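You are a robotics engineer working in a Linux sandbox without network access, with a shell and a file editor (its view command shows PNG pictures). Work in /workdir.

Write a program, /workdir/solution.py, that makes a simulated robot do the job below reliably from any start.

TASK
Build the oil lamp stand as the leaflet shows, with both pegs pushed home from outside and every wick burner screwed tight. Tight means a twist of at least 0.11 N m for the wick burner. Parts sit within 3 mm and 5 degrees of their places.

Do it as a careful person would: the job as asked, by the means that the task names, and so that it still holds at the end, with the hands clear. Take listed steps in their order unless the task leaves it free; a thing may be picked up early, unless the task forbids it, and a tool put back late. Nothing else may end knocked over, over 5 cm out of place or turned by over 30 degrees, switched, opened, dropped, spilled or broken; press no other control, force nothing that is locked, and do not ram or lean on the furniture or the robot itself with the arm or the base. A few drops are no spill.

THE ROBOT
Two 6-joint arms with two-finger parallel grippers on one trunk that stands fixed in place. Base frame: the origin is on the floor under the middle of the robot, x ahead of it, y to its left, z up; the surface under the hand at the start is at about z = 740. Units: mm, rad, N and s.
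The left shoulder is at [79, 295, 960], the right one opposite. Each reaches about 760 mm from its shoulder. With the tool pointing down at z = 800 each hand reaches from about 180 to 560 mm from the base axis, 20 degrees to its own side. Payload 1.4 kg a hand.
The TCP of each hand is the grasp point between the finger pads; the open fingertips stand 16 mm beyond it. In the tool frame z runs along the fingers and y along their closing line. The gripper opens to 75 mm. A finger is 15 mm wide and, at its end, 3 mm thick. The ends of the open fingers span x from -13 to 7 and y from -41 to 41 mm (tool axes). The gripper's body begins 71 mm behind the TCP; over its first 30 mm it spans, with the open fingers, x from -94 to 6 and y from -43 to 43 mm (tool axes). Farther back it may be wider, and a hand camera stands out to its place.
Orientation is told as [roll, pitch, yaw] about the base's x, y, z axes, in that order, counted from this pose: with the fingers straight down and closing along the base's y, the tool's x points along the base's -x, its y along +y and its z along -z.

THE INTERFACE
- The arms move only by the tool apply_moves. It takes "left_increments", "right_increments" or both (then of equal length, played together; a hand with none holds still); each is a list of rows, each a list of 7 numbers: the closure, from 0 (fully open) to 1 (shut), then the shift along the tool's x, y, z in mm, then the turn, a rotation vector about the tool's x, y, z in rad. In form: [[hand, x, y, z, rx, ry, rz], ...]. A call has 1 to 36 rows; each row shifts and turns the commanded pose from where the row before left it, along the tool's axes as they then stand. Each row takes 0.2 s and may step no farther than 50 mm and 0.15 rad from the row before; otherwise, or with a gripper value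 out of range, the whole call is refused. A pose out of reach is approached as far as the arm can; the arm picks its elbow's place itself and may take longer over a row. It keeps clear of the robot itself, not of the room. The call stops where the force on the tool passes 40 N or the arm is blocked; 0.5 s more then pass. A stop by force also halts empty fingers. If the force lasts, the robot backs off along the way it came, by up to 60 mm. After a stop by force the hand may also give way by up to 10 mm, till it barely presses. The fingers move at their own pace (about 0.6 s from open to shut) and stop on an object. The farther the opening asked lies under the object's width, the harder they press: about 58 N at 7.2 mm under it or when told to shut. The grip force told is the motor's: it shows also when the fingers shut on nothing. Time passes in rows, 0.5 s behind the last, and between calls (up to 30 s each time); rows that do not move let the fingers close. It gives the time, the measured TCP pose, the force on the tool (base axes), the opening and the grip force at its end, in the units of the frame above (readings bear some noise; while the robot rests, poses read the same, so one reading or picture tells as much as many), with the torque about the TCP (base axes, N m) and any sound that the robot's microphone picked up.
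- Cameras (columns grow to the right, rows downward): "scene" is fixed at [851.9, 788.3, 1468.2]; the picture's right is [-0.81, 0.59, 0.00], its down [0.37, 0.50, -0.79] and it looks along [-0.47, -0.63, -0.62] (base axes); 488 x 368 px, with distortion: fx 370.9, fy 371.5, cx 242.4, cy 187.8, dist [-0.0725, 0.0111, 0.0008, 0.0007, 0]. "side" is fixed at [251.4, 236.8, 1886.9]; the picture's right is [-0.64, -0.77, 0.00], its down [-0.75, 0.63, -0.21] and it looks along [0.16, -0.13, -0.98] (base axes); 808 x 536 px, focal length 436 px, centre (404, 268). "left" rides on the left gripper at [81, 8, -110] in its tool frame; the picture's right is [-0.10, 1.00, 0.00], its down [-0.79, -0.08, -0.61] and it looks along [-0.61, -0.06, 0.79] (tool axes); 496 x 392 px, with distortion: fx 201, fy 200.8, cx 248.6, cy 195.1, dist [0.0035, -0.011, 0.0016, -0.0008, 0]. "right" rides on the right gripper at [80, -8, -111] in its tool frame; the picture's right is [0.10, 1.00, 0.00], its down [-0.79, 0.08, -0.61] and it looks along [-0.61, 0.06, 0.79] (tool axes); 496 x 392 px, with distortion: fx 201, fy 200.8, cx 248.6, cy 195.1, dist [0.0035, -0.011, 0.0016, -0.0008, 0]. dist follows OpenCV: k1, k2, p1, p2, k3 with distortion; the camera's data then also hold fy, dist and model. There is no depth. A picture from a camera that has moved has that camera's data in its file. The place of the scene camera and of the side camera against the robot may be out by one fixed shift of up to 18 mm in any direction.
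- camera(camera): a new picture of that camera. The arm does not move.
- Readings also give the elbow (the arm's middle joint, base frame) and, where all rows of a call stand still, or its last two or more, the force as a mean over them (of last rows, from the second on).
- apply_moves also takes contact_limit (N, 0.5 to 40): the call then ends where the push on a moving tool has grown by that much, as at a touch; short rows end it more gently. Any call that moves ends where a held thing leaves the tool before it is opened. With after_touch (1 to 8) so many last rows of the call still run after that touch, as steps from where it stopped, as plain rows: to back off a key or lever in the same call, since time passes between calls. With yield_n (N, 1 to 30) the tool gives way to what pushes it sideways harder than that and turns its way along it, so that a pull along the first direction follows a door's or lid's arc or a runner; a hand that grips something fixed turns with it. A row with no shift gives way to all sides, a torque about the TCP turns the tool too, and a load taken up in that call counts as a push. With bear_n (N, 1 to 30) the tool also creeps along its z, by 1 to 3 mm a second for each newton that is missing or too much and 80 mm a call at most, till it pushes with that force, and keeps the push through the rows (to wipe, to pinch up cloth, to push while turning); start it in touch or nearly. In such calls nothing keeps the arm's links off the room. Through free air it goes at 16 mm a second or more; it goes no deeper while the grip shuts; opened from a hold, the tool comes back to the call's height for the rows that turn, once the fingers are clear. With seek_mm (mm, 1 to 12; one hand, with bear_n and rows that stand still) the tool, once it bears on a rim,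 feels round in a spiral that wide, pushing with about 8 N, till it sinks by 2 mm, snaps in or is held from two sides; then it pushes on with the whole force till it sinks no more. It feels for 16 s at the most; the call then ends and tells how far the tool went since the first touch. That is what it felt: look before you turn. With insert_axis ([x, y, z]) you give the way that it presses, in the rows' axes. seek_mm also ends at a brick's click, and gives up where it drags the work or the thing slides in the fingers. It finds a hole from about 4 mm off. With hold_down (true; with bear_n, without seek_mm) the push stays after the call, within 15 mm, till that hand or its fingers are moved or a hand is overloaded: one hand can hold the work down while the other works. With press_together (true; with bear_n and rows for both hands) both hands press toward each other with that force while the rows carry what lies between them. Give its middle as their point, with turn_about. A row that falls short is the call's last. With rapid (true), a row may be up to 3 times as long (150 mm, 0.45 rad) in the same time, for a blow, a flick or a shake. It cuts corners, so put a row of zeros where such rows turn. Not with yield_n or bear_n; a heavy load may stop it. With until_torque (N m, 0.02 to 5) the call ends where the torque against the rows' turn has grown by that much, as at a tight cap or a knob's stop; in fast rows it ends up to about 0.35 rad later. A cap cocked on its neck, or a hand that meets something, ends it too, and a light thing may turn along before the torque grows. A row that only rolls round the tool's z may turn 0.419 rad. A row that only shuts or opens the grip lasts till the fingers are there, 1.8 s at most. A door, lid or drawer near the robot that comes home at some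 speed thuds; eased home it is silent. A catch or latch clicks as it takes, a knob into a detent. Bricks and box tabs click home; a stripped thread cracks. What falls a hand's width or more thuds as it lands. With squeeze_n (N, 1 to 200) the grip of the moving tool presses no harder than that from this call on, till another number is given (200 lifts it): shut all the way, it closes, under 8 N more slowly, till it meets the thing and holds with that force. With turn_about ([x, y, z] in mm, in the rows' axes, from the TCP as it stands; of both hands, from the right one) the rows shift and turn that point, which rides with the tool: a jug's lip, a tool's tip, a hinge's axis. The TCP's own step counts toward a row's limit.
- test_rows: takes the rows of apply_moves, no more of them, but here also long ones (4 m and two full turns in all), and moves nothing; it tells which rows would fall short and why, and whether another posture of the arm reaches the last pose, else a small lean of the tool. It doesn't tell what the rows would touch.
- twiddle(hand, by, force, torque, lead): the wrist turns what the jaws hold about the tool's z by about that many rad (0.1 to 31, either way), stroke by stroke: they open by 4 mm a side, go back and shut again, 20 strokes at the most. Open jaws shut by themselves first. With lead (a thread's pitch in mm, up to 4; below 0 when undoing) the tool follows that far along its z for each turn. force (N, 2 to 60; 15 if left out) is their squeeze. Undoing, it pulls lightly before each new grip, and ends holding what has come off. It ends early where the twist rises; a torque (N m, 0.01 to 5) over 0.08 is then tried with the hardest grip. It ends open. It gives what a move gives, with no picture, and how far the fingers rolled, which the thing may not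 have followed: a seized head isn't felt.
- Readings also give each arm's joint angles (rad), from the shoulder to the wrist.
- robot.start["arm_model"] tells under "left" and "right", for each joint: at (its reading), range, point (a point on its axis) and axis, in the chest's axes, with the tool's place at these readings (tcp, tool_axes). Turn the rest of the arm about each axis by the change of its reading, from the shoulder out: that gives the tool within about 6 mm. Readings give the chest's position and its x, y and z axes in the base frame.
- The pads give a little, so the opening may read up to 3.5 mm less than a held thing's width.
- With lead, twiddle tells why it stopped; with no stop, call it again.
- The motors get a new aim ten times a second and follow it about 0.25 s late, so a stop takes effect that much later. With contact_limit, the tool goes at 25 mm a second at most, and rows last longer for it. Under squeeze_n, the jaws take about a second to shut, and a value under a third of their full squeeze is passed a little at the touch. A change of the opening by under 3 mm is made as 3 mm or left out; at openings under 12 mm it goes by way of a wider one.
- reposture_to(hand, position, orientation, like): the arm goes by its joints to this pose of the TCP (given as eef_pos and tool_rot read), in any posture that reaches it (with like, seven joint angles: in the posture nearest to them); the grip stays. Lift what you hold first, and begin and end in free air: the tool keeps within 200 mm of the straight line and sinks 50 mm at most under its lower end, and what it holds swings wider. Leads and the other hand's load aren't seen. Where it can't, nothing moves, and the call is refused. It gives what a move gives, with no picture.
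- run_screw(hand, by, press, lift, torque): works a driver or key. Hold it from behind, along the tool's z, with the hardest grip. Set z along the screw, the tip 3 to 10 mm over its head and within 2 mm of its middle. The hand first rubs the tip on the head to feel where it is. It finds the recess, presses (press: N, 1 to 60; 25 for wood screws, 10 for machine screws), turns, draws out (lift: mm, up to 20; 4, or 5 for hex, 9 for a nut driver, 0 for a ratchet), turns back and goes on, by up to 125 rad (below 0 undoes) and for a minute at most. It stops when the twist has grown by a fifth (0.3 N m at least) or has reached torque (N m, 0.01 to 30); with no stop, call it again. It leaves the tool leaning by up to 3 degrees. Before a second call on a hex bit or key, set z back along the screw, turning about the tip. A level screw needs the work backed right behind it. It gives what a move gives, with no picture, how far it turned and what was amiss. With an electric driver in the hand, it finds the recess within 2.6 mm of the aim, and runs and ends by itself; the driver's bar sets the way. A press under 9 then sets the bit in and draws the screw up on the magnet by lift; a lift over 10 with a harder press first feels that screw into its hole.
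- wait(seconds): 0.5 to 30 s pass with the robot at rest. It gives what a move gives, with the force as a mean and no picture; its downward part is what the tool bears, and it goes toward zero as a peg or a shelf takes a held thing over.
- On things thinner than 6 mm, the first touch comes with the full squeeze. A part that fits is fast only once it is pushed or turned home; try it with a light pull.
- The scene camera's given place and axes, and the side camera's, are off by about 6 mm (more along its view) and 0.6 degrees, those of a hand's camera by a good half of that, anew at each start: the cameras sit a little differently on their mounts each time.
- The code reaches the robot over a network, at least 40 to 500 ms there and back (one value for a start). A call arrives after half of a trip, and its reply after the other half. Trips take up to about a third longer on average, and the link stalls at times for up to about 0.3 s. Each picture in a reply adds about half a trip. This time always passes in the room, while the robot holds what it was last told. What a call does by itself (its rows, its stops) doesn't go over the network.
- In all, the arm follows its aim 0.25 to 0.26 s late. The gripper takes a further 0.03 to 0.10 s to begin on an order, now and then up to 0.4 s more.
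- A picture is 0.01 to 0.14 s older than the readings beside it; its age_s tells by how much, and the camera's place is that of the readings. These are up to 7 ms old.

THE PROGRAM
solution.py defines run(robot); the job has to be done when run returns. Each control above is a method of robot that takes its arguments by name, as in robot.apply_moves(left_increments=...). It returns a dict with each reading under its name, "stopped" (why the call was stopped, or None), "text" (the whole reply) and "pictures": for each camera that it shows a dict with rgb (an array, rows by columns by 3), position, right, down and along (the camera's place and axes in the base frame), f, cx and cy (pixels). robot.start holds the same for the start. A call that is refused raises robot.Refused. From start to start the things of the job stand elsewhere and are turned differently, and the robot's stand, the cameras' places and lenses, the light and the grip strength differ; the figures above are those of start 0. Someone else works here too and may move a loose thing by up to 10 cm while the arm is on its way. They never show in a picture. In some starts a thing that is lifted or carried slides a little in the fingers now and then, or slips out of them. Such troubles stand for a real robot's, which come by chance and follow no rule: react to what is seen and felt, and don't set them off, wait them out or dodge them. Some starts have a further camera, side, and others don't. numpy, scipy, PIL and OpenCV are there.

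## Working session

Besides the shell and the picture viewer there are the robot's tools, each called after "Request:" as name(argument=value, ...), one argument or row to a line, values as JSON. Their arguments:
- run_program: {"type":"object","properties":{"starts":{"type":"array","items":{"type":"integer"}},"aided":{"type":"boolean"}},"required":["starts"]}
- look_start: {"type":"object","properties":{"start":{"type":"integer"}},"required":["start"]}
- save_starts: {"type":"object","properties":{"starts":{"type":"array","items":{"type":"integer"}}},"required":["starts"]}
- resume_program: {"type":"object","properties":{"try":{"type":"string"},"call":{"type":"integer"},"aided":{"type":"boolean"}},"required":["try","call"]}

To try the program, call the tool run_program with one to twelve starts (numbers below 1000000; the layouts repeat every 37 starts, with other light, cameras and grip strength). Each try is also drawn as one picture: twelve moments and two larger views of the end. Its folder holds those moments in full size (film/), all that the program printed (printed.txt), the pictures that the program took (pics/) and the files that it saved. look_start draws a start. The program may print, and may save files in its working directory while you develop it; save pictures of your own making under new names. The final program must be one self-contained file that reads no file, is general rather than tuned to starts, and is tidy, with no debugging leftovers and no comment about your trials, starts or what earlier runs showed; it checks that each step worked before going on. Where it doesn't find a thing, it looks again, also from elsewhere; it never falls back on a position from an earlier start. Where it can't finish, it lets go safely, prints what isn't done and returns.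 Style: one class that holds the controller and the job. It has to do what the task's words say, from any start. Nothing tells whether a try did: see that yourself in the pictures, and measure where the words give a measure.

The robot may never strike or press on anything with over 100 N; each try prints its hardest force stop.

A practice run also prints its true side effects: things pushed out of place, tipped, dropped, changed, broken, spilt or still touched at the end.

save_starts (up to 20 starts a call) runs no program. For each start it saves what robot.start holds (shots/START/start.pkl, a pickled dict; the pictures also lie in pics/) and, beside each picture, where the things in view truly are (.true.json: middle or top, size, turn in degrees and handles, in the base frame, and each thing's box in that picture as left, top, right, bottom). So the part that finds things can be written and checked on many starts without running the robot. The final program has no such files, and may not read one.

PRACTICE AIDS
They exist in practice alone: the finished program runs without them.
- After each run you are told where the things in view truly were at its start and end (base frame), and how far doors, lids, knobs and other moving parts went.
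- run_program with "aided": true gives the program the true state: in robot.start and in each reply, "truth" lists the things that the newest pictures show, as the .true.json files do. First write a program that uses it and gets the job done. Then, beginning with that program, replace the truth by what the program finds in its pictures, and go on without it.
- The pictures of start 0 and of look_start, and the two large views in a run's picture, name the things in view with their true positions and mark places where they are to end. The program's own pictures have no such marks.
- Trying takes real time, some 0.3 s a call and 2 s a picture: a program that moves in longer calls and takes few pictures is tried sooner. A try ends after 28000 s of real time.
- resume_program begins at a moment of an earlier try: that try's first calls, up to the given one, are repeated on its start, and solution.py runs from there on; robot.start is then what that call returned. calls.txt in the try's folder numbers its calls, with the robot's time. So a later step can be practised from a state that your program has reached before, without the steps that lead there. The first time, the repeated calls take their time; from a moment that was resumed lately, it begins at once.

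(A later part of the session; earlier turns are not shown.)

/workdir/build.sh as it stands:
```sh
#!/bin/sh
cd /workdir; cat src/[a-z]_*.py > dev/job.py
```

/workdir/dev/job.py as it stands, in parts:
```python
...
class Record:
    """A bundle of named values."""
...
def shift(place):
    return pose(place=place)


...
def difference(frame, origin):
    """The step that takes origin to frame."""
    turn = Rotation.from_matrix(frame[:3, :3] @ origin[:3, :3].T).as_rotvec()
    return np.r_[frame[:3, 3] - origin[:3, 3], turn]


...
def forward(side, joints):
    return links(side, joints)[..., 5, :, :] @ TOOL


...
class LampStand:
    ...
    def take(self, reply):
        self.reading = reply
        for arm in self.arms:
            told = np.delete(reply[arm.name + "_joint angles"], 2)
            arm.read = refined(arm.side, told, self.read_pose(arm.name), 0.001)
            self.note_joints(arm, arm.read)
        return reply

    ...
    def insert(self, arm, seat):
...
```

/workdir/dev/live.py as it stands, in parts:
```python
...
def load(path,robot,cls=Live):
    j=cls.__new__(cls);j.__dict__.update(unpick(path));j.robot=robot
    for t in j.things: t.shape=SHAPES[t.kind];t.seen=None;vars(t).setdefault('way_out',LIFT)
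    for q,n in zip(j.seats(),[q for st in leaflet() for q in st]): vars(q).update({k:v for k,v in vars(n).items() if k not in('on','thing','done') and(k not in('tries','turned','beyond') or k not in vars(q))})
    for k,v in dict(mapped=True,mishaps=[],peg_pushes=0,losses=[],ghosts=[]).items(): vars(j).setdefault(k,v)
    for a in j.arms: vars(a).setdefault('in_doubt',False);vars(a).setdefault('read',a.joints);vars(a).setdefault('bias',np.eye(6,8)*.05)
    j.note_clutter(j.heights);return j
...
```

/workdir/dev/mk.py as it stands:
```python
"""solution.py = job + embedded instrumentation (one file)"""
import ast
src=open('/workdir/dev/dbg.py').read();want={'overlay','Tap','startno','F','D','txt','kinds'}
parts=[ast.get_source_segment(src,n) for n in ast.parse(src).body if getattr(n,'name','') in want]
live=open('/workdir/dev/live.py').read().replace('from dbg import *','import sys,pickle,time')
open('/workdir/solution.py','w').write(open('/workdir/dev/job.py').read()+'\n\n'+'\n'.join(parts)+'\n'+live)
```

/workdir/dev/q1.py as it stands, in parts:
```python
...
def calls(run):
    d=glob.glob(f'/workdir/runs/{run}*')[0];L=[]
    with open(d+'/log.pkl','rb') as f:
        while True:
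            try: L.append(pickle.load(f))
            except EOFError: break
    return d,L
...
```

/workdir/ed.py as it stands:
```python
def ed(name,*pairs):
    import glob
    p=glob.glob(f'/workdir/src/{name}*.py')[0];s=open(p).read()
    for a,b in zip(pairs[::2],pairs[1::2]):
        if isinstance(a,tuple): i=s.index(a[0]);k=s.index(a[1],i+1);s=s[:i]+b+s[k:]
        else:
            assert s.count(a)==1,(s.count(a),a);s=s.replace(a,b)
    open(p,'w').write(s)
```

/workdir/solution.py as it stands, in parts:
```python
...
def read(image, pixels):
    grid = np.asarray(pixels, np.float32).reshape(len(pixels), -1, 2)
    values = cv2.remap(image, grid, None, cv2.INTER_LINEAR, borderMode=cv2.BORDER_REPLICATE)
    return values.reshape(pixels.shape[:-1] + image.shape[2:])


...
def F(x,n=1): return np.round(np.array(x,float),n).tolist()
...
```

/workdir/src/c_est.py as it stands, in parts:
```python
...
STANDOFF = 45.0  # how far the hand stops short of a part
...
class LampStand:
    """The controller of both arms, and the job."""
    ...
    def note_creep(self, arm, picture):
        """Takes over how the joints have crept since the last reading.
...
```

```bash
cd /workdir && grep -h "SETBACK" runs/03[45]*/ev.txt | sed 's/^ *[0-9]* *[0-9.]* //' | cut -c1-110 | sort | uniq -c | sort -rn; for r in 157 160 165; do echo == $r; grep -v "  look\|  relax\| CK " runs/035_start$r/ev.txt | grep -B14 -A1 "peg does not sit" | cut -c1-200; done
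```

```text
     12 SETBACK Setback no grip reaches the peg advance>next_move
     11 SETBACK LinAlgError SVD did not converge recover>let_go>relax
      9 SETBACK Setback the burner is not found advance
      5 SETBACK Setback the peg does not sit right advance>carry_out>insert>confirm
      4 SETBACK Setback the finial does not sit right advance>carry_out>insert>confirm
      3 SETBACK Setback the yellow is not where it was advance>carry_out>pick>approach>check
      3 SETBACK Setback the hand does not get to the chimney advance>carry_out>pick>approach
      2 SETBACK Setback the green is not where it was advance>carry_out>pick>approach>check
      2 SETBACK Setback the burner is not where it was advance>carry_out>pick>approach>check
      2 SETBACK Setback no clear way for the right arm advance>carry_out>set_down>travel>route
      2 SETBACK Setback a peg is not home yet advance>push_pegs
      1 SETBACK Setback the post is not where it was advance>carry_out>pick>approach>check
      1 SETBACK Setback the hand does not get to the post advance>carry_out>pick>approach
      1 SETBACK Setback the hand does not get to the finial advance>carry_out>pick>approach
      1 SETBACK Setback the hand does not get to the burner advance>carry_out>pick>approach
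      1 SETBACK Setback the finial is not where it was advance>carry_out>pick>approach>check
      1 SETBACK Setback the finial does not find its seat advance>carry_out>insert>enter
      1 SETBACK Setback the chimney is not where it was advance>carry_out>pick>approach>check
      1 SETBACK Setback the burner does not sit right advance>carry_out>insert>confirm
      1 SETBACK Setback stopped in row 15 (right hand): the held thing left the tool; the commanded pose is now the me
      1 SETBACK IndexError index -9223372036854775808 is out of bounds for axis 0 with size 392 advance>carry_out>inse
== 157
 132  282.8   rail [[0.2, 2.0, 55.4], [0.2, 3.4, 56.0]] 0.5 [[-4.2, 0.9, -1.7], [-7.1, -3.1, -2.4]]
 135  285.9   rail [[0.7, -0.2, 44.7], [0.7, -0.0, 44.3]] 0.1 [[1.1, -1.0, 1.0], [0.8, 0.2, 1.8]]
 138  288.6   rail [[-0.2, -1.1, 44.9], [-0.2, -0.5, 44.3]] -0.2 [[4.1, 0.2, -1.0], [3.9, 4.1, 0.4]]
 141  291.3   rail [[0.7, 0.0, 44.4], [0.7, -0.2, 43.9]] -0.1 [[-0.3, 0.2, -1.6], [3.0, 2.1, 0.0]]
 144  294.6   rail [[1.1, -0.5, 35.3], [1.1, 1.1, 37.9]] -0.1 [[-0.2, 0.7, 0.8], [0.2, 0.7, 0.8]]
 147  298.0   rail [[1.2, 0.5, 19.9], [1.2, 0.5, 20.3]] 0.2 [[0.2, 0.0, 0.3], [-1.1, 0.0, 0.9]]
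 150  301.4   rail [[-0.4, -0.8, 5.5], [-0.4, -0.1, 5.7]] 0.1 [[-0.9, 1.2, 0.4], [-0.4, 1.4, 1.4]]
 153  304.5   rail [[1.3, 0.0, 0.2], [1.3, 0.3, 0.1]] 0.0 [[0.6, -1.4, 4.2], [0.7, -0.3, 4.2]]
 160  315.2   confirm rail [0.7, -0.0, 0.5, 0.0, 0.0, 0.2] [0.5, -0.0, 0.3, 0.0, 0.1, 0.2]
 160  315.2 MOVE peg[275.0, -26.0, 748.0] right -> seat [458.0, -101.0, 845.0] w 16 tilt 10 10
 169  340.7   shut [15.0] [16]
 183  363.1   tap rim 30 [-0.1, -0.3, 34.3] [1.5, 0.3, 17.5, -0.1, -0.1, 0.1] up 1
 185  366.0   sink 9 1.5 [1.5, 0.2, 18.3, -0.2, 0.1, 0.1] [1.8, 0.8, 12.5, -0.3, 0.6, -0.2] [-5.5, -3.5, -1.3]
 195  390.4   confirm peg [-0.0, 0.9, 15.2, -0.4, -1.0, -0.1] [-1.2, 0.6, 15.1, -0.5, -3.2, 0.1]
 195  390.4 SETBACK Setback the peg does not sit right advance>carry_out>insert>confirm
 195  390.4 RECOVER
== 160
 231  409.4   sink 9 3.5 [-0.1, 0.1, 16.6, -0.1, 0.9, -0.9] [-0.5, 1.6, 12.9, -0.2, 1.4, -1.5] [-3.9, -2.5, -1.8]
 235  414.3   confirm peg [-1.0, 1.3, 12.7, -0.2, 0.3, -1.4] [-0.1, 0.3, 13.2, -0.6, 0.1, -1.2]
 235  414.3 MOVE peg[180.0, 48.0, 748.0] left -> stop [313.0, 327.0, 748.0] w 52 tilt 20 20
 244  442.3   shut [51.0] [52]
 258  464.2 MOVE peg[312.0, 326.0, 748.0] left -> seat [418.0, 229.0, 844.0] w 16 tilt 10 10
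 266  480.1   shut [15.1] [16]
 273  487.0   WITNESS peg [-2.8, 0.3, 2.1, -0.3, 2.1, -0.6]
 280  496.4   tap rim 30 [0.2, -0.1, 33.4] [1.1, 0.8, 19.1, -0.3, -0.7, 0.1] up -1
 282  498.6   sink 9 1.5 [1.4, -0.2, 19.4, -0.4, -0.9, 0.2] [0.2, 2.1, 15.9, -0.8, -1.9, 0.7] [-1.7, 2.3, -4.3]
 283  499.7   sink 18 0 [0.2, 2.1, 15.9, -0.8, -1.9, 0.7] [0.5, 2.3, 18.7, -0.6, -2.1, 0.7] [0.2, -0.1, -0.7]
 284  501.5   sink 9 2.5 [0.5, 2.3, 18.7, -0.6, -2.1, 0.7] [-0.5, 3.6, 14.6, -1.0, -2.9, 1.0] [-1.7, 2.1, -5.0]
 285  502.9   sink 18 0 [-0.5, 3.6, 14.6, -1.0, -2.9, 1.0] [0.3, 4.6, 18.2, -0.6, -3.0, 1.1] [4.8, -0.2, -1.8]
 286  504.7   sink 9 3.5 [0.3, 4.6, 18.2, -0.6, -3.0, 1.1] [0.0, 5.7, 14.2, -1.1, -3.7, 1.3] [-1.8, 2.8, -3.9]
 296  527.2   confirm peg [5.2, -0.1, 19.7, -3.4, 0.4, 4.3] [-2.7, -0.7, 23.8, -4.0, 16.0, 6.0]
 296  527.2 SETBACK Setback the peg does not sit right advance>carry_out>insert>confirm
 296  527.2 RECOVER
== 165
 279  718.0   sink 16 0 [-0.2, 0.1, 19.7, -0.2, 0.2, 0.2] [-0.1, 0.1, 19.0, -0.2, 0.2, 0.1] [1.3, 2.2, -0.2]
 281  721.2   sink 9 1.5 [0.2, -0.8, 19.4, -0.1, -0.0, 0.2] [-0.4, 1.5, 9.9, -0.2, 0.1, 0.8] [3.1, 2.2, -1.4]
 285  727.7   confirm peg [-0.7, 0.3, 9.6, 0.5, -0.0, 0.7] [-0.1, 0.1, 9.8, 0.2, -0.1, 0.7]
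 285  727.7 MOVE peg[189.0, 76.0, 748.0] right -> stop [471.0, -390.0, 748.0] w 52 tilt 20 20
 294  760.7   shut [51.0] [52]
 307  788.0 MOVE peg[472.0, -390.0, 749.0] right -> seat [419.0, -44.0, 846.0] w 16 tilt 20 20
 315  807.9   shut [15.1] [16]
 330  835.8   tap rim 30 [0.2, 0.2, 33.4] [-1.1, 0.8, 19.9, -0.1, 0.6, 0.0] up 1
 332  839.4   sink 9 1.5 [-0.9, 0.8, 19.9, -0.1, 0.5, 0.1] [-0.9, 0.5, 14.3, -0.3, 1.3, 0.0] [-3.9, -3.0, -1.2]
 333  841.3   sink 18 0 [-0.9, 0.5, 14.3, -0.3, 1.3, 0.0] [-0.5, -1.2, 16.7, -0.1, 1.3, 0.3] [3.1, 1.5, -1.2]
 334  843.5   sink 9 2.5 [-0.5, -1.2, 16.7, -0.1, 1.3, 0.3] [-1.0, 0.3, 14.8, -0.1, 2.1, -0.3] [-5.2, -3.1, -1.3]
 335  845.4   sink 18 0 [-1.0, 0.3, 14.8, -0.1, 2.1, -0.3] [-0.6, -1.1, 16.9, 0.1, 2.0, -0.1] [4.1, 2.0, -1.0]
 336  847.6   sink 9 3.5 [-0.6, -1.1, 16.9, 0.1, 2.0, -0.1] [-0.8, 0.6, 14.4, 0.2, 2.8, -0.7] [-4.5, -2.9, -3.1]
 346  870.1   confirm peg [-2.7, 0.6, 16.1, 0.2, 1.3, -1.2] [-1.1, -0.7, 15.1, -1.9, -3.2, -1.0]
 346  870.1 SETBACK Setback the peg does not sit right advance>carry_out>insert>confirm
 346  870.1 RECOVER
```

```bash
cd /workdir && cat > /tmp/e4.py <<'E'
import sys;sys.path.insert(0,'/workdir')
from ed import ed
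ed('e','''        passed = [tools, tools @ shift(-18 * Z), tools @ shift(-STANDOFF * Z), shift([start.way_in, end.way_in]) @ tools]
''','''        passed = [tools @ shift(-back * Z) for back in (0, 18, STANDOFF)] + [shift([start.way_in, end.way_in]) @ tools]
''')
E
python /tmp/e4.py; ./build.sh; awk 'length>120{print FILENAME": "FNR": "length}' src/*.py; cat > dev/w10.py <<'E'
from w8 import *
j=LampStand(Record(start=pickle.load(open('/workdir/shots/0/start.pkl','rb'))))
print([F((a.joints-a.read)*1e3,2) for a in j.arms],[F(difference(a.camera.frame,a.mount)*[1,1,1,1e3,1e3,1e3]) for a in j.arms])
for run in('035_start170','035_start161','035_start174'):
    d,L=calls(run);p=sorted(glob.glob(d+'/ck_*'),key=lambda p:int(p.split('ck_')[1].split('_')[0]))[0];j=load(p,None,LampStand);R={}
    for n,k,o in L:
        if n=='camera':
            a=j.arms[k['camera']=='right'];j.note_creep(a,o['pictures'][a.name]);R.setdefault(a.name,[]).append(np.r_[np.linalg.norm(difference(forward(a.side,a.joints),forward(a.side,a.read))[:3]),abs(a.joints-a.read).max()*1e3])
        else: j.take(o)
    print(run,{k:F(np.percentile(v,[50,95,100],axis=0).T,2) for k,v in R.items()})
E
./py dev/w10.py; sleep 200; cat /tmp/dryA.txt /tmp/dryB.txt | cut -c1-330 | tail -n +1 | awk '{print}' | grep -v "| ok $" ; cat /tmp/dryA.txt /tmp/dryB.txt | wc -l
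```

```text
[[0.0, 0.0, 0.0, 0.0, 0.0, 0.0], [0.0, 0.0, 0.0, 0.0, 0.0, 0.0]] [[-6.3, -0.9, -2.4, 2.7, -2.1, -0.9], [-3.2, 0.3, 3.4, -1.2, -0.7, 0.3]]
035_start170 {'left': [[0.24, 0.52, 1.52], [0.9, 2.58, 7.99]], 'right': [[0.24, 0.52, 0.79], [0.95, 2.05, 3.79]]}
035_start161 {'left': [[0.23, 0.41, 0.67], [0.71, 1.42, 2.55]], 'right': [[0.26, 0.48, 0.61], [0.9, 1.67, 2.54]]}
035_start174 {'left': [[0.25, 1.12, 2.87], [0.99, 1.71, 2.58]], 'right': [[0.17, 0.43, 0.53], [0.75, 2.15, 2.78]]}
26 61s p262 m357 yeR* poL fiR* poR peL peR* peR yeL yeR grR grL buL s11 buR s11 buL s12 buR s12 chL chL chR chR fiR | ok {'fit_rail>approach>settle>glide:rail': '-8.2/105', 'fit_rail>let_rail_go>back_off>glide:rail': '-8.1/126'}
15 33s p230 m312 poR poL peR peL grR yeR yeL grL buR s10 buL s10 buR s10 buR s10 chL chR chL chR fiR | ok {'pick>approach>glide:green': '0.0/503'}
22
```

```bash
cd /workdir; cat /tmp/dryA.txt /tmp/dryB.txt | cut -c1-300 | grep -v "| ok $" ; cat /tmp/dryA.txt /tmp/dryB.txt | wc -l; pgrep -af dry.py; grep -n "note_creep\|ASKEW\|def refined" dev/job.py; ls runs | tail -3
```

```text
26 61s p262 m357 yeR* poL fiR* poR peL peR* peR yeL yeR grR grL buL s11 buR s11 buL s12 buR s12 chL chL chR chR fiR | ok {'fit_rail>approach>settle>glide:rail': '-8.2/105', 'fit_rail>let_rail_go>back_off>glide:rail': '-8.1/126'}
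15 33s p230 m312 poR poL peR peL grR yeR yeL grL buR s10 buL s10 buR s10 buR s10 chL chR chL chR fiR | ok {'pick>approach>glide:green': '0.0/503'}
34
19683 /bin/bash ./py dev/dry.py [26,22,20,23,24,28,29,30,32,33,34,0,1,2,3,4,5,6]
19686 /bin/bash ./py dev/dry.py [7,8,9,10,11,12,13,14,15,16,17,18,19,21,25,27,31,35,36]
181:def refined(side, joints, tool, doubt):
809:ASKEW = spread(2, 0.15)  # doubt about a part that has not gone into its seat
945:    def note_creep(self, arm, picture):
996:        self.note_creep(arm, picture)
1174:        found = self.match(view, thing, ASKEW)
1175:        if not (found and found.good and found.support > 0.66 and self.measure(view, thing, ASKEW)):
1771:            if not self.sight(arm, thing, ASKEW if thing.parent else self.sliding(thing, 5, 0.1)) and needed:
2038:            self.loosen(thing, ASKEW / 2 if seat.kind == "burner" else spread(1, 0.02))
035_start170
035_start174
035_start183
```

```bash
cd /workdir && while pgrep -f dev/dry.py >/dev/null; do sleep 5; done; cat /tmp/dryA.txt /tmp/dryB.txt | cut -c1-300 | grep -v "| ok $" | cut -c1-60; cat /tmp/dryA.txt /tmp/dryB.txt | wc -l; ./build.sh; ./py dev/mk.py; ./py -c "import ast;ast.parse(open('solution.py').read())"; grep -n "^LIMIT" solution.py | cut -c1-40; df -h . | tail -1; du -sh runs; free -m | head -2
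```

```text
26 61s p262 m357 yeR* poL fiR* poR peL peR* peR yeL yeR grR 
15 33s p230 m312 poR poL peR peL grR yeR yeL grL buR s10 buL
37
2458:LIMIT=3000;JOBFILE=LampStand.build.
/dev/vda        252G  7.6G   74G  10% /
5.9G	runs
               total        used        free      shared  buff/cache   available
Mem:            3984         435        3229          13         595        3549
```

Request:
run_program(
  starts=[205,208,209,213,214,215,217,218,219,207,211,248],
)

```text
start 205: the program ran to its end; ended at 2891 s after 1394 calls; force stops 0; side effects: none; picture: runs/036_start205/film.png
truly, at the start (base frame, mm): lamp stand base middle [454.0, 113.0, 755.0], turned -89.0 degrees; lamp rail middle [350.0, 73.0, 749.0], turned -89.0 degrees; stand post middle [573.0, 464.0, 796.0], turned 110.0 degrees; locking peg middle [279.0, 237.0, 748.0], turned -64.0 degrees; stand post middle [592.0, -50.0, 796.0], turned -49.0 degrees; locking peg middle [226.0, 82.0, 748.0], turned -64.0 degrees; green oil lamp middle [507.0, 460.0, 766.0], turned 5.0 degrees; glass chimney middle [241.0, 340.0, 771.0], turned 104.0 degrees; yellow oil lamp middle [344.0, 477.0, 766.0], turned -108.0 degrees; glass chimney middle [344.0, 345.0, 771.0], turned -137.0 degrees; yellow oil lamp middle [405.0, -199.0, 766.0], turned -133.0 degrees; glass chimney middle [574.0, 106.0, 771.0], turned -39.0 degrees; green oil lamp middle [377.0, -282.0, 766.0], turned 14.0 degrees; glass chimney middle [439.0, -278.0, 771.0], turned -179.0 degrees; crescent finial middle [537.0, -142.0, 828.0], turned -85.0 degrees; wick burner middle [597.0, 340.0, 757.0], turned -70.0 degrees
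truly, at the end (base frame, mm): lamp stand base middle [454.0, 113.0, 755.0], turned -89.0 degrees; lamp rail middle [455.0, 114.0, 827.0], turned -89.0 degrees; stand post middle [451.0, 292.0, 804.0], turned 91.0 degrees; locking peg middle [451.0, 298.0, 844.0], turned 91.0 degrees; stand post middle [458.0, -64.0, 804.0], turned -89.0 degrees; locking peg middle [458.0, -71.0, 844.0], turned 91.0 degrees; green oil lamp middle [452.0, 238.0, 850.0], turned 161.0 degrees; glass chimney middle [452.0, 238.0, 897.0], turned 27.0 degrees; yellow oil lamp middle [452.0, 162.0, 850.0], turned 124.0 degrees; glass chimney middle [451.0, 162.0, 897.0], turned -103.0 degrees; yellow oil lamp middle [456.0, 66.0, 850.0], turned -56.0 degrees; glass chimney middle [457.0, 65.0, 897.0], turned -3.0 degrees; green oil lamp middle [456.0, -11.0, 850.0], turned -78.0 degrees; glass chimney middle [456.0, -11.0, 897.0], turned -156.0 degrees; crescent finial middle [455.0, 114.0, 912.0], turned -89.0 degrees; wick burner middle [456.0, 66.0, 884.0], turned -96.0 degrees
Setback: the peg does not sit right
Setback: the peg does not sit right
Setback: the hand does not get to the burner
Setback: the chimney is not where it was
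Setback: the finial does not sit right
Setback: the finial does not sit right
The lamp stand is built.

start 208: the program ran to its end; ended at 2668 s after 1157 calls; force stops 0; side effects: none; picture: runs/036_start208/film.png
truly, at the start (base frame, mm): lamp stand base middle [496.0, 68.0, 755.0], turned -88.0 degrees; lamp rail middle [368.0, 81.0, 749.0], turned -88.0 degrees; stand post middle [509.0, 447.0, 796.0], turned 2.0 degrees; locking peg middle [299.0, 164.0, 748.0], turned -71.0 degrees; stand post middle [296.0, -266.0, 796.0], turned 13.0 degrees; locking peg middle [297.0, -45.0, 748.0], turned -119.0 degrees; green oil lamp middle [602.0, 214.0, 766.0], turned 179.0 degrees; glass chimney middle [666.0, 400.0, 771.0], turned -169.0 degrees; yellow oil lamp middle [641.0, 76.0, 766.0], turned -5.0 degrees; glass chimney middle [336.0, 357.0, 771.0], turned -91.0 degrees; yellow oil lamp middle [641.0, -38.0, 766.0], turned -16.0 degrees; glass chimney middle [424.0, -284.0, 771.0], turned 110.0 degrees; green oil lamp middle [644.0, -115.0, 766.0], turned -71.0 degrees; glass chimney middle [352.0, -327.0, 771.0], turned 90.0 degrees; crescent finial middle [448.0, -205.0, 828.0], turned 80.0 degrees; wick burner middle [385.0, 462.0, 757.0], turned -45.0 degrees
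truly, at the end (base frame, mm): lamp stand base middle [496.0, 68.0, 755.0], turned -88.0 degrees; lamp rail middle [496.0, 68.0, 827.0], turned -89.0 degrees; stand post middle [492.0, 246.0, 804.0], turned -89.0 degrees; locking peg middle [492.0, 253.0, 844.0], turned 91.0 degrees; stand post middle [501.0, -110.0, 804.0], turned 92.0 degrees; locking peg middle [501.0, -116.0, 844.0], turned 91.0 degrees; green oil lamp middle [494.0, 194.0, 850.0], turned 66.0 degrees; glass chimney middle [495.0, 115.0, 897.0], turned 155.0 degrees; yellow oil lamp middle [498.0, 20.0, 850.0], turned 151.0 degrees; glass chimney middle [493.0, 193.0, 897.0], turned -112.0 degrees; yellow oil lamp middle [495.0, 116.0, 850.0], turned 56.0 degrees; glass chimney middle [499.0, 20.0, 897.0], turned 165.0 degrees; green oil lamp middle [499.0, -56.0, 850.0], turned 77.0 degrees; glass chimney middle [499.0, -57.0, 897.0], turned 123.0 degrees; crescent finial middle [497.0, 68.0, 912.0], turned 90.0 degrees; wick burner middle [494.0, 194.0, 884.0], turned 132.0 degrees
The lamp stand is built.

start 209: the program ran to its end; ended at 2416 s after 1172 calls; force stops 0; side effects: none; picture: runs/036_start209/film.png
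truly, at the start (base frame, mm): lamp stand base middle [481.0, -2.0, 755.0], turned -88.0 degrees; lamp rail middle [286.0, 86.0, 749.0], turned -91.0 degrees; stand post middle [334.0, 355.0, 796.0], turned -143.0 degrees; locking peg middle [186.0, 116.0, 748.0], turned -66.0 degrees; stand post middle [201.0, -353.0, 796.0], turned -35.0 degrees; locking peg middle [220.0, -19.0, 748.0], turned -73.0 degrees; green oil lamp middle [225.0, 341.0, 766.0], turned 160.0 degrees; glass chimney middle [503.0, 459.0, 771.0], turned -8.0 degrees; yellow oil lamp middle [371.0, 203.0, 766.0], turned -77.0 degrees; glass chimney middle [466.0, 296.0, 771.0], turned 79.0 degrees; yellow oil lamp middle [325.0, -383.0, 766.0], turned -40.0 degrees; glass chimney middle [308.0, -157.0, 771.0], turned 68.0 degrees; green oil lamp middle [332.0, -248.0, 766.0], turned -87.0 degrees; glass chimney middle [196.0, -180.0, 771.0], turned 91.0 degrees; crescent finial middle [551.0, -289.0, 828.0], turned -89.0 degrees; wick burner middle [296.0, 436.0, 757.0], turned 39.0 degrees
truly, at the end (base frame, mm): lamp stand base middle [481.0, -2.0, 755.0], turned -88.0 degrees; lamp rail middle [481.0, -2.0, 827.0], turned -88.0 degrees; stand post middle [474.0, 175.0, 804.0], turned -88.0 degrees; locking peg middle [488.0, -186.0, 844.0], turned -88.0 degrees; stand post middle [488.0, -180.0, 804.0], turned 92.0 degrees; locking peg middle [473.0, 182.0, 844.0], turned -88.0 degrees; green oil lamp middle [476.0, 123.0, 850.0], turned -3.0 degrees; glass chimney middle [477.0, 122.0, 897.0], turned -63.0 degrees; yellow oil lamp middle [480.0, 46.0, 850.0], turned 48.0 degrees; glass chimney middle [480.0, 46.0, 897.0], turned 47.0 degrees; yellow oil lamp middle [482.0, -50.0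, 850.0], turned 108.0 degrees; glass chimney middle [483.0, -49.0, 897.0], turned 62.0 degrees; green oil lamp middle [485.0, -127.0, 850.0], turned 175.0 degrees; glass chimney middle [484.0, -127.0, 897.0], turned 12.0 degrees; crescent finial middle [481.0, -2.0, 912.0], turned -90.0 degrees; wick burner middle [476.0, 123.0, 884.0], turned -46.0 degrees
The lamp stand is built.

start 213: the program ran to its end; ended at 2331 s after 1127 calls; force stops 0; side effects: none; picture: runs/036_start213/film.png
truly, at the start (base frame, mm): lamp stand base middle [410.0, 60.0, 755.0], turned -90.0 degrees; lamp rail middle [300.0, 74.0, 749.0], turned 95.0 degrees; stand post middle [430.0, 513.0, 796.0], turned 97.0 degrees; locking peg middle [218.0, 246.0, 748.0], turned -104.0 degrees; stand post middle [356.0, -261.0, 796.0], turned -38.0 degrees; locking peg middle [176.0, -37.0, 748.0], turned -89.0 degrees; green oil lamp middle [413.0, 412.0, 766.0], turned 75.0 degrees; glass chimney middle [345.0, 431.0, 771.0], turned 170.0 degrees; yellow oil lamp middle [567.0, 436.0, 766.0], turned 171.0 degrees; glass chimney middle [277.0, 542.0, 771.0], turned -12.0 degrees; yellow oil lamp middle [193.0, -242.0, 766.0], turned -132.0 degrees; glass chimney middle [561.0, 122.0, 771.0], turned 129.0 degrees; green oil lamp middle [275.0, -250.0, 766.0], turned -168.0 degrees; glass chimney middle [291.0, -180.0, 771.0], turned 97.0 degrees; crescent finial middle [385.0, -191.0, 828.0], turned -54.0 degrees; wick burner middle [208.0, 46.0, 757.0], turned 30.0 degrees
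truly, at the end (base frame, mm): lamp stand base middle [410.0, 60.0, 755.0], turned -90.0 degrees; lamp rail middle [410.0, 61.0, 827.0], turned 90.0 degrees; stand post middle [410.0, 239.0, 804.0], turned 90.0 degrees; locking peg middle [410.0, 245.0, 844.0], turned 90.0 degrees; stand post middle [410.0, -117.0, 804.0], turned -90.0 degrees; locking peg middle [410.0, -124.0, 844.0], turned 90.0 degrees; green oil lamp middle [409.0, 185.0, 850.0], turned -44.0 degrees; glass chimney middle [410.0, 185.0, 897.0], turned 121.0 degrees; yellow oil lamp middle [409.0, 109.0, 850.0], turned -47.0 degrees; glass chimney middle [408.0, 109.0, 897.0], turned -88.0 degrees; yellow oil lamp middle [408.0, 12.0, 850.0], turned -12.0 degrees; glass chimney middle [411.0, -64.0, 897.0], turned 177.0 degrees; green oil lamp middle [410.0, -64.0, 850.0], turned 95.0 degrees; glass chimney middle [409.0, 12.0, 897.0], turned 114.0 degrees; crescent finial middle [410.0, 61.0, 912.0], turned -90.0 degrees; wick burner middle [409.0, 185.0, 884.0], turned -70.0 degrees
The lamp stand is built.

start 214: the program ran to its end; ended at 2633 s after 1282 calls; force stops 0; side effects: none; picture: runs/036_start214/film.png
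truly, at the start (base frame, mm): lamp stand base middle [506.0, 70.0, 755.0], turned -90.0 degrees; lamp rail middle [371.0, 2.0, 749.0], turned -90.0 degrees; stand post middle [491.0, 390.0, 796.0], turned -158.0 degrees; locking peg middle [417.0, 263.0, 748.0], turned -93.0 degrees; stand post middle [629.0, -66.0, 796.0], turned -50.0 degrees; locking peg middle [307.0, 29.0, 748.0], turned -78.0 degrees; green oil lamp middle [601.0, 315.0, 766.0], turned -88.0 degrees; glass chimney middle [667.0, 384.0, 771.0], turned -155.0 degrees; yellow oil lamp middle [343.0, 484.0, 766.0], turned 165.0 degrees; glass chimney middle [550.0, 453.0, 771.0], turned 126.0 degrees; yellow oil lamp middle [606.0, 110.0, 766.0], turned -63.0 degrees; glass chimney middle [486.0, -358.0, 771.0], turned -143.0 degrees; green oil lamp middle [621.0, -177.0, 766.0], turned 117.0 degrees; glass chimney middle [294.0, -244.0, 771.0], turned 126.0 degrees; crescent finial middle [687.0, -261.0, 828.0], turned 157.0 degrees; wick burner middle [371.0, 252.0, 757.0], turned 149.0 degrees
truly, at the end (base frame, mm): lamp stand base middle [506.0, 70.0, 755.0], turned -90.0 degrees; lamp rail middle [506.0, 69.0, 827.0], turned -90.0 degrees; stand post middle [506.0, 248.0, 804.0], turned -90.0 degrees; locking peg middle [506.0, 254.0, 844.0], turned 90.0 degrees; stand post middle [506.0, -108.0, 804.0], turned -90.0 degrees; locking peg middle [505.0, -115.0, 844.0], turned 90.0 degrees; green oil lamp middle [506.0, 195.0, 850.0], turned -6.0 degrees; glass chimney middle [507.0, 20.0, 897.0], turned 169.0 degrees; yellow oil lamp middle [506.0, 117.0, 850.0], turned 161.0 degrees; glass chimney middle [505.0, 194.0, 897.0], turned 90.0 degrees; yellow oil lamp middle [507.0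, 21.0, 850.0], turned 135.0 degrees; glass chimney middle [505.0, -54.0, 897.0], turned -91.0 degrees; green oil lamp middle [505.0, -55.0, 850.0], turned 46.0 degrees; glass chimney middle [506.0, 116.0, 897.0], turned 164.0 degrees; crescent finial middle [506.0, 70.0, 912.0], turned 90.0 degrees; wick burner middle [506.0, 117.0, 884.0], turned -166.0 degrees
Setback: 'NoneType' object has no attribute 'kind'
Setback: stopped in row 10 (right hand): the held thing left the tool; the commanded pose is now the measured one
The lamp stand is built.

start 215: the program ran to its end; ended at 2174 s after 1058 calls; force stops 0; side effects: none; picture: runs/036_start215/film.png
truly, at the start (base frame, mm): lamp stand base middle [447.0, 84.0, 755.0], turned -90.0 degrees; lamp rail middle [336.0, 25.0, 749.0], turned -91.0 degrees; stand post middle [535.0, 296.0, 796.0], turned 17.0 degrees; locking peg middle [231.0, 83.0, 748.0], turned -69.0 degrees; stand post middle [574.0, -99.0, 796.0], turned -8.0 degrees; locking peg middle [275.0, -63.0, 748.0], turned -83.0 degrees; green oil lamp middle [243.0, 202.0, 766.0], turned -79.0 degrees; glass chimney middle [545.0, 7.0, 771.0], turned -138.0 degrees; yellow oil lamp middle [431.0, 484.0, 766.0], turned 159.0 degrees; glass chimney middle [529.0, 374.0, 771.0], turned 68.0 degrees; yellow oil lamp middle [651.0, -439.0, 766.0], turned -167.0 degrees; glass chimney middle [492.0, -205.0, 771.0], turned 167.0 degrees; green oil lamp middle [377.0, -404.0, 766.0], turned -117.0 degrees; glass chimney middle [274.0, -388.0, 771.0], turned -74.0 degrees; crescent finial middle [596.0, -178.0, 828.0], turned -11.0 degrees; wick burner middle [345.0, 294.0, 757.0], turned 169.0 degrees
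truly, at the end (base frame, mm): lamp stand base middle [447.0, 85.0, 755.0], turned -90.0 degrees; lamp rail middle [447.0, 86.0, 827.0], turned -90.0 degrees; stand post middle [447.0, 263.0, 804.0], turned 90.0 degrees; locking peg middle [448.0, 270.0, 844.0], turned 90.0 degrees; stand post middle [447.0, -93.0, 804.0], turned 90.0 degrees; locking peg middle [447.0, -99.0, 844.0], turned 90.0 degrees; green oil lamp middle [449.0, 210.0, 850.0], turned -77.0 degrees; glass chimney middle [448.0, 136.0, 897.0], turned -169.0 degrees; yellow oil lamp middle [447.0, 135.0, 850.0], turned -163.0 degrees; glass chimney middle [449.0, 209.0, 897.0], turned 40.0 degrees; yellow oil lamp middle [447.0, 38.0, 850.0], turned 100.0 degrees; glass chimney middle [448.0, 39.0, 897.0], turned -158.0 degrees; green oil lamp middle [446.0, -39.0, 850.0], turned 173.0 degrees; glass chimney middle [447.0, -37.0, 897.0], turned 16.0 degrees; crescent finial middle [447.0, 86.0, 912.0], turned -90.0 degrees; wick burner middle [449.0, 210.0, 884.0], turned 76.0 degrees
The lamp stand is built.

start 217: the program ran to its end; ended at 2416 s after 1187 calls; force stops 0; side effects: none; picture: runs/036_start217/film.png
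truly, at the start (base frame, mm): lamp stand base middle [420.0, 68.0, 755.0], turned -90.0 degrees; lamp rail middle [285.0, 71.0, 749.0], turned -90.0 degrees; stand post middle [245.0, 336.0, 796.0], turned -74.0 degrees; locking peg middle [231.0, 134.0, 748.0], turned -97.0 degrees; stand post middle [429.0, -213.0, 796.0], turned 51.0 degrees; locking peg middle [203.0, -20.0, 748.0], turned -92.0 degrees; green oil lamp middle [592.0, 308.0, 766.0], turned 2.0 degrees; glass chimney middle [431.0, 397.0, 771.0], turned 41.0 degrees; yellow oil lamp middle [229.0, 444.0, 766.0], turned -37.0 degrees; glass chimney middle [519.0, 245.0, 771.0], turned 56.0 degrees; yellow oil lamp middle [634.0, -253.0, 766.0], turned -126.0 degrees; glass chimney middle [306.0, -400.0, 771.0], turned -120.0 degrees; green oil lamp middle [288.0, -307.0, 766.0], turned -104.0 degrees; glass chimney middle [232.0, -219.0, 771.0], turned -73.0 degrees; crescent finial middle [526.0, 10.0, 828.0], turned 178.0 degrees; wick burner middle [455.0, 479.0, 757.0], turned 127.0 degrees
truly, at the end (base frame, mm): lamp stand base middle [420.0, 77.0, 755.0], turned -90.0 degrees; lamp rail middle [420.0, 78.0, 827.0], turned -91.0 degrees; stand post middle [421.0, 256.0, 804.0], turned -90.0 degrees; locking peg middle [422.0, 262.0, 844.0], turned 90.0 degrees; stand post middle [418.0, -100.0, 804.0], turned 90.0 degrees; locking peg middle [418.0, -107.0, 844.0], turned 89.0 degrees; green oil lamp middle [421.0, 203.0, 850.0], turned 41.0 degrees; glass chimney middle [421.0, 204.0, 897.0], turned 17.0 degrees; yellow oil lamp middle [419.0, 126.0, 850.0], turned -63.0 degrees; glass chimney middle [419.0, 32.0, 897.0], turned 57.0 degrees; yellow oil lamp middle [419.0, 31.0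, 850.0], turned -109.0 degrees; glass chimney middle [420.0, -45.0, 897.0], turned -60.0 degrees; green oil lamp middle [418.0, -46.0, 850.0], turned -83.0 degrees; glass chimney middle [418.0, 126.0, 897.0], turned -122.0 degrees; crescent finial middle [420.0, 78.0, 912.0], turned 90.0 degrees; wick burner middle [419.0, 126.0, 884.0], turned 146.0 degrees
Setback: a peg is not home yet
Setback: the burner is not where it was
Setback: the hand does not get to the chimney
The lamp stand is built.

start 218: the program ran to its end; ended at 2739 s after 1187 calls; force stops 0; side effects: none; picture: runs/036_start218/film.png
truly, at the start (base frame, mm): lamp stand base middle [515.0, 12.0, 755.0], turned -91.0 degrees; lamp rail middle [380.0, -60.0, 749.0], turned -87.0 degrees; stand post middle [654.0, 247.0, 796.0], turned 19.0 degrees; locking peg middle [300.0, 127.0, 748.0], turned -66.0 degrees; stand post middle [358.0, -402.0, 796.0], turned 142.0 degrees; locking peg middle [284.0, -5.0, 748.0], turned -73.0 degrees; green oil lamp middle [649.0, 314.0, 766.0], turned 7.0 degrees; glass chimney middle [635.0, 153.0, 771.0], turned -57.0 degrees; yellow oil lamp middle [308.0, 441.0, 766.0], turned 113.0 degrees; glass chimney middle [376.0, 353.0, 771.0], turned -21.0 degrees; yellow oil lamp middle [462.0, -431.0, 766.0], turned -2.0 degrees; glass chimney middle [358.0, -314.0, 771.0], turned -33.0 degrees; green oil lamp middle [292.0, -170.0, 766.0], turned 137.0 degrees; glass chimney middle [471.0, -320.0, 771.0], turned -30.0 degrees; crescent finial middle [665.0, 11.0, 828.0], turned 62.0 degrees; wick burner middle [352.0, 278.0, 757.0], turned 90.0 degrees
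truly, at the end (base frame, mm): lamp stand base middle [515.0, 11.0, 755.0], turned -91.0 degrees; lamp rail middle [516.0, 11.0, 827.0], turned -91.0 degrees; stand post middle [520.0, 189.0, 804.0], turned -91.0 degrees; locking peg middle [519.0, 196.0, 844.0], turned 89.0 degrees; stand post middle [512.0, -167.0, 804.0], turned 89.0 degrees; locking peg middle [512.0, -175.0, 844.0], turned 89.0 degrees; green oil lamp middle [518.0, 136.0, 850.0], turned -58.0 degrees; glass chimney middle [520.0, 58.0, 897.0], turned -19.0 degrees; yellow oil lamp middle [518.0, 58.0, 850.0], turned 171.0 degrees; glass chimney middle [519.0, 137.0, 897.0], turned -48.0 degrees; yellow oil lamp middle [514.0, -37.0, 850.0], turned 73.0 degrees; glass chimney middle [514.0, -113.0, 897.0], turned 6.0 degrees; green oil lamp middle [513.0, -114.0, 850.0], turned 27.0 degrees; glass chimney middle [515.0, -36.0, 897.0], turned 7.0 degrees; crescent finial middle [516.0, 11.0, 912.0], turned 88.0 degrees; wick burner middle [518.0, 136.0, 884.0], turned 39.0 degrees
Setback: stopped in row 11 (right hand): the held thing left the tool; the commanded pose is now the measured one
The lamp stand is built.

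start 219: the program ran to its end; ended at 2777 s after 1265 calls; force stops 0; side effects: none; picture: runs/036_start219/film.png
truly, at the start (base frame, mm): lamp stand base middle [502.0, -10.0, 755.0], turned -89.0 degrees; lamp rail middle [381.0, -42.0, 749.0], turned -93.0 degrees; stand post middle [445.0, 304.0, 796.0], turned -87.0 degrees; locking peg middle [304.0, 119.0, 748.0], turned -104.0 degrees; stand post middle [598.0, -231.0, 796.0], turned -3.0 degrees; locking peg middle [287.0, -137.0, 748.0], turned -60.0 degrees; green oil lamp middle [673.0, 328.0, 766.0], turned -148.0 degrees; glass chimney middle [363.0, 201.0, 771.0], turned 2.0 degrees; yellow oil lamp middle [562.0, 321.0, 766.0], turned 119.0 degrees; glass chimney middle [300.0, 241.0, 771.0], turned 12.0 degrees; yellow oil lamp middle [601.0, 36.0, 766.0], turned -33.0 degrees; glass chimney middle [494.0, -356.0, 771.0], turned -123.0 degrees; green oil lamp middle [622.0, -111.0, 766.0], turned 139.0 degrees; glass chimney middle [339.0, -358.0, 771.0], turned -139.0 degrees; crescent finial middle [589.0, -317.0, 828.0], turned -60.0 degrees; wick burner middle [298.0, -62.0, 757.0], turned 82.0 degrees
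truly, at the end (base frame, mm): lamp stand base middle [502.0, -10.0, 755.0], turned -89.0 degrees; lamp rail middle [502.0, -11.0, 827.0], turned -90.0 degrees; stand post middle [500.0, 167.0, 804.0], turned -89.0 degrees; locking peg middle [503.0, -197.0, 844.0], turned -90.0 degrees; stand post middle [503.0, -189.0, 804.0], turned 91.0 degrees; locking peg middle [500.0, 173.0, 844.0], turned -90.0 degrees; green oil lamp middle [502.0, 113.0, 850.0], turned -145.0 degrees; glass chimney middle [502.0, 112.0, 897.0], turned -8.0 degrees; yellow oil lamp middle [502.0, 37.0, 850.0], turned -129.0 degrees; glass chimney middle [503.0, 38.0, 897.0], turned -29.0 degrees; yellow oil lamp middle [501.0, -59.0, 850.0], turned 49.0 degrees; glass chimney middle [502.0, -58.0, 897.0], turned -107.0 degrees; green oil lamp middle [502.0, -137.0, 850.0], turned 95.0 degrees; glass chimney middle [502.0, -135.0, 897.0], turned -118.0 degrees; crescent finial middle [502.0, -11.0, 912.0], turned -90.0 degrees; wick burner middle [502.0, 37.0, 884.0], turned -119.0 degrees
Setback: stopped in row 9 (left hand): the held thing left the tool; the commanded pose is now the measured one
Setback: the yellow is not where it was
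The lamp stand is built.

start 207: the program ran to its end; ended at 2555 s after 1097 calls; force stops 0; side effects: none; picture: runs/036_start207/film.png
truly, at the start (base frame, mm): lamp stand base middle [406.0, 20.0, 755.0], turned -90.0 degrees; lamp rail middle [300.0, 56.0, 749.0], turned -88.0 degrees; stand post middle [550.0, 106.0, 796.0], turned 137.0 degrees; locking peg middle [231.0, 68.0, 748.0], turned -103.0 degrees; stand post middle [511.0, 32.0, 796.0], turned 111.0 degrees; locking peg middle [189.0, -66.0, 748.0], turned -95.0 degrees; green oil lamp middle [300.0, 316.0, 766.0], turned 107.0 degrees; glass chimney middle [213.0, 469.0, 771.0], turned 88.0 degrees; yellow oil lamp middle [541.0, 292.0, 766.0], turned -98.0 degrees; glass chimney middle [529.0, 185.0, 771.0], turned 38.0 degrees; yellow oil lamp middle [538.0, -115.0, 766.0], turned 101.0 degrees; glass chimney middle [501.0, -238.0, 771.0], turned -4.0 degrees; green oil lamp middle [662.0, -251.0, 766.0], turned -34.0 degrees; glass chimney middle [333.0, -256.0, 771.0], turned 171.0 degrees; crescent finial middle [217.0, -459.0, 747.0], turned -6.0 degrees; wick burner middle [320.0, 505.0, 757.0], turned -64.0 degrees
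truly, at the end (base frame, mm): lamp stand base middle [406.0, 20.0, 755.0], turned -90.0 degrees; lamp rail middle [406.0, 21.0, 827.0], turned -90.0 degrees; stand post middle [406.0, -158.0, 804.0], turned 90.0 degrees; locking peg middle [407.0, 205.0, 844.0], turned 90.0 degrees; stand post middle [406.0, 198.0, 804.0], turned 90.0 degrees; locking peg middle [405.0, -164.0, 844.0], turned 90.0 degrees; green oil lamp middle [406.0, 147.0, 850.0], turned 169.0 degrees; glass chimney middle [405.0, 147.0, 897.0], turned -32.0 degrees; yellow oil lamp middle [405.0, 69.0, 850.0], turned 169.0 degrees; glass chimney middle [406.0, 68.0, 897.0], turned 61.0 degrees; yellow oil lamp middle [405.0, -26.0, 850.0], turned -155.0 degrees; glass chimney middle [405.0, -27.0, 897.0], turned 38.0 degrees; green oil lamp middle [405.0, -105.0, 850.0], turned 36.0 degrees; glass chimney middle [404.0, -104.0, 897.0], turned -139.0 degrees; crescent finial middle [406.0, 21.0, 912.0], turned 89.0 degrees; wick burner middle [405.0, 69.0, 884.0], turned 168.0 degrees
Setback: the hand does not get to the green
Setback: the finial does not sit right
The lamp stand is built.

start 211: the program ran to its end; ended at 2815 s after 1329 calls; force stops 0; side effects: none; picture: runs/036_start211/film.png
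truly, at the start (base frame, mm): lamp stand base middle [566.0, 5.0, 755.0], turned -83.0 degrees; lamp rail middle [443.0, 77.0, 749.0], turned -90.0 degrees; stand post middle [715.0, 395.0, 796.0], turned -103.0 degrees; locking peg middle [345.0, 190.0, 748.0], turned -119.0 degrees; stand post middle [707.0, -99.0, 796.0], turned 146.0 degrees; locking peg middle [336.0, -82.0, 748.0], turned -63.0 degrees; green oil lamp middle [700.0, 250.0, 766.0], turned 97.0 degrees; glass chimney middle [523.0, 384.0, 771.0], turned 145.0 degrees; yellow oil lamp middle [497.0, 519.0, 766.0], turned -168.0 degrees; glass chimney middle [377.0, 341.0, 771.0], turned 164.0 degrees; yellow oil lamp middle [711.0, -33.0, 766.0], turned 177.0 degrees; glass chimney middle [402.0, -199.0, 771.0], turned 36.0 degrees; green oil lamp middle [414.0, -372.0, 766.0], turned -15.0 degrees; glass chimney middle [450.0, -263.0, 771.0], turned 90.0 degrees; crescent finial middle [679.0, -212.0, 828.0], turned -163.0 degrees; wick burner middle [344.0, 58.0, 757.0], turned 109.0 degrees
truly, at the end (base frame, mm): lamp stand base middle [566.0, 5.0, 755.0], turned -83.0 degrees; lamp rail middle [566.0, 5.0, 827.0], turned -84.0 degrees; stand post middle [546.0, 181.0, 804.0], turned -83.0 degrees; locking peg middle [545.0, 188.0, 844.0], turned 96.0 degrees; stand post middle [586.0, -172.0, 804.0], turned 97.0 degrees; locking peg middle [587.0, -179.0, 844.0], turned 5.0 degrees; green oil lamp middle [551.0, 129.0, 850.0], turned 131.0 degrees; glass chimney middle [562.0, 52.0, 897.0], turned 104.0 degrees; yellow oil lamp middle [561.0, 53.0, 850.0], turned -91.0 degrees; glass chimney middle [552.0, 129.0, 897.0], turned 128.0 degrees; yellow oil lamp middle [570.0, -43.0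, 850.0], turned -13.0 degrees; glass chimney middle [580.0, -117.0, 897.0], turned 35.0 degrees; green oil lamp middle [579.0, -118.0, 850.0], turned 64.0 degrees; glass chimney middle [571.0, -43.0, 897.0], turned 112.0 degrees; crescent finial middle [566.0, 5.0, 912.0], turned -85.0 degrees; wick burner middle [561.0, 53.0, 884.0], turned -100.0 degrees
Setback: the fingers missed the yellow
Setback: the yellow is not where it was
Setback: the fingers missed a burner
The lamp stand is built.

start 248: the program ran to its end; ended at 3307 s after 1450 calls; force stops 0; side effects: none; picture: runs/036_start248/film.png
truly, at the start (base frame, mm): lamp stand base middle [566.0, 5.0, 755.0], turned -83.0 degrees; lamp rail middle [443.0, 77.0, 749.0], turned -90.0 degrees; stand post middle [715.0, 395.0, 796.0], turned -103.0 degrees; locking peg middle [345.0, 190.0, 748.0], turned -119.0 degrees; stand post middle [707.0, -99.0, 796.0], turned 146.0 degrees; locking peg middle [336.0, -82.0, 748.0], turned -63.0 degrees; green oil lamp middle [700.0, 250.0, 766.0], turned 97.0 degrees; glass chimney middle [523.0, 384.0, 771.0], turned 145.0 degrees; yellow oil lamp middle [497.0, 519.0, 766.0], turned -168.0 degrees; glass chimney middle [377.0, 341.0, 771.0], turned 164.0 degrees; yellow oil lamp middle [711.0, -33.0, 766.0], turned 177.0 degrees; glass chimney middle [402.0, -199.0, 771.0], turned 36.0 degrees; green oil lamp middle [414.0, -372.0, 766.0], turned -15.0 degrees; glass chimney middle [450.0, -263.0, 771.0], turned 90.0 degrees; crescent finial middle [679.0, -212.0, 828.0], turned -163.0 degrees; wick burner middle [344.0, 58.0, 757.0], turned 109.0 degrees
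truly, at the end (base frame, mm): lamp stand base middle [566.0, 7.0, 755.0], turned -83.0 degrees; lamp rail middle [566.0, 8.0, 827.0], turned -83.0 degrees; stand post middle [545.0, 185.0, 804.0], turned -83.0 degrees; locking peg middle [587.0, -175.0, 844.0], turned -173.0 degrees; stand post middle [586.0, -169.0, 804.0], turned 97.0 degrees; locking peg middle [545.0, 191.0, 844.0], turned -84.0 degrees; green oil lamp middle [552.0, 133.0, 850.0], turned -112.0 degrees; glass chimney middle [563.0, 55.0, 897.0], turned 107.0 degrees; yellow oil lamp middle [562.0, 56.0, 850.0], turned 165.0 degrees; glass chimney middle [553.0, 132.0, 897.0], turned 130.0 degrees; yellow oil lamp middle [572.0, -38.0, 850.0], turned -109.0 degrees; glass chimney middle [572.0, -38.0, 897.0], turned 33.0 degrees; green oil lamp middle [581.0, -116.0, 850.0], turned 45.0 degrees; glass chimney middle [582.0, -116.0, 897.0], turned 67.0 degrees; crescent finial middle [566.0, 8.0, 912.0], turned -83.0 degrees; wick burner middle [562.0, 56.0, 884.0], turned 139.0 degrees
Setback: the hand does not get to the rail
Setback: the fingers missed a burner
The lamp stand is built.
```

```bash
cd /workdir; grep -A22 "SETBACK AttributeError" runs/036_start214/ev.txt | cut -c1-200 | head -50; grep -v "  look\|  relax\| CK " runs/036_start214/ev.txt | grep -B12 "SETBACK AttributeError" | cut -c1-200
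```

```text
 271  482.0 SETBACK AttributeError 'NoneType' object has no attribute 'kind' advance>offset
 271  482.0 Traceback (most recent call last):
  File "solution.py", line 2549, in push_pegs
    try: super().push_pegs(seats)
         ~~~~~~~~~~~~~~~~~^^^^^^^
  File "solution.py", line 2245, in push_pegs
    raise Setback("a peg is not home yet")
<run_path>.Setback: a peg is not home yet

During handling of the above exception, another exception occurred:

Traceback (most recent call last):
  File "solution.py", line 2516, in advance
    try: super().advance(step)
         ~~~~~~~~~~~~~~~^^^^^^
  File "solution.py", line 2356, in advance
    self.push_pegs(step)
    ~~~~~~~~~~~~~~^^^^^^
  File "solution.py", line 2550, in push_pegs
    finally: s.ev('  pushed',[s.O(q.thing,q) for q in seats])
                              ~~~^^^^^^^^^^^
  File "solution.py", line 2525, in O
    def O(s,t,seat): return F(s.offset(t,seat)*[1,1,1,57.3,57.3,57.3])
```

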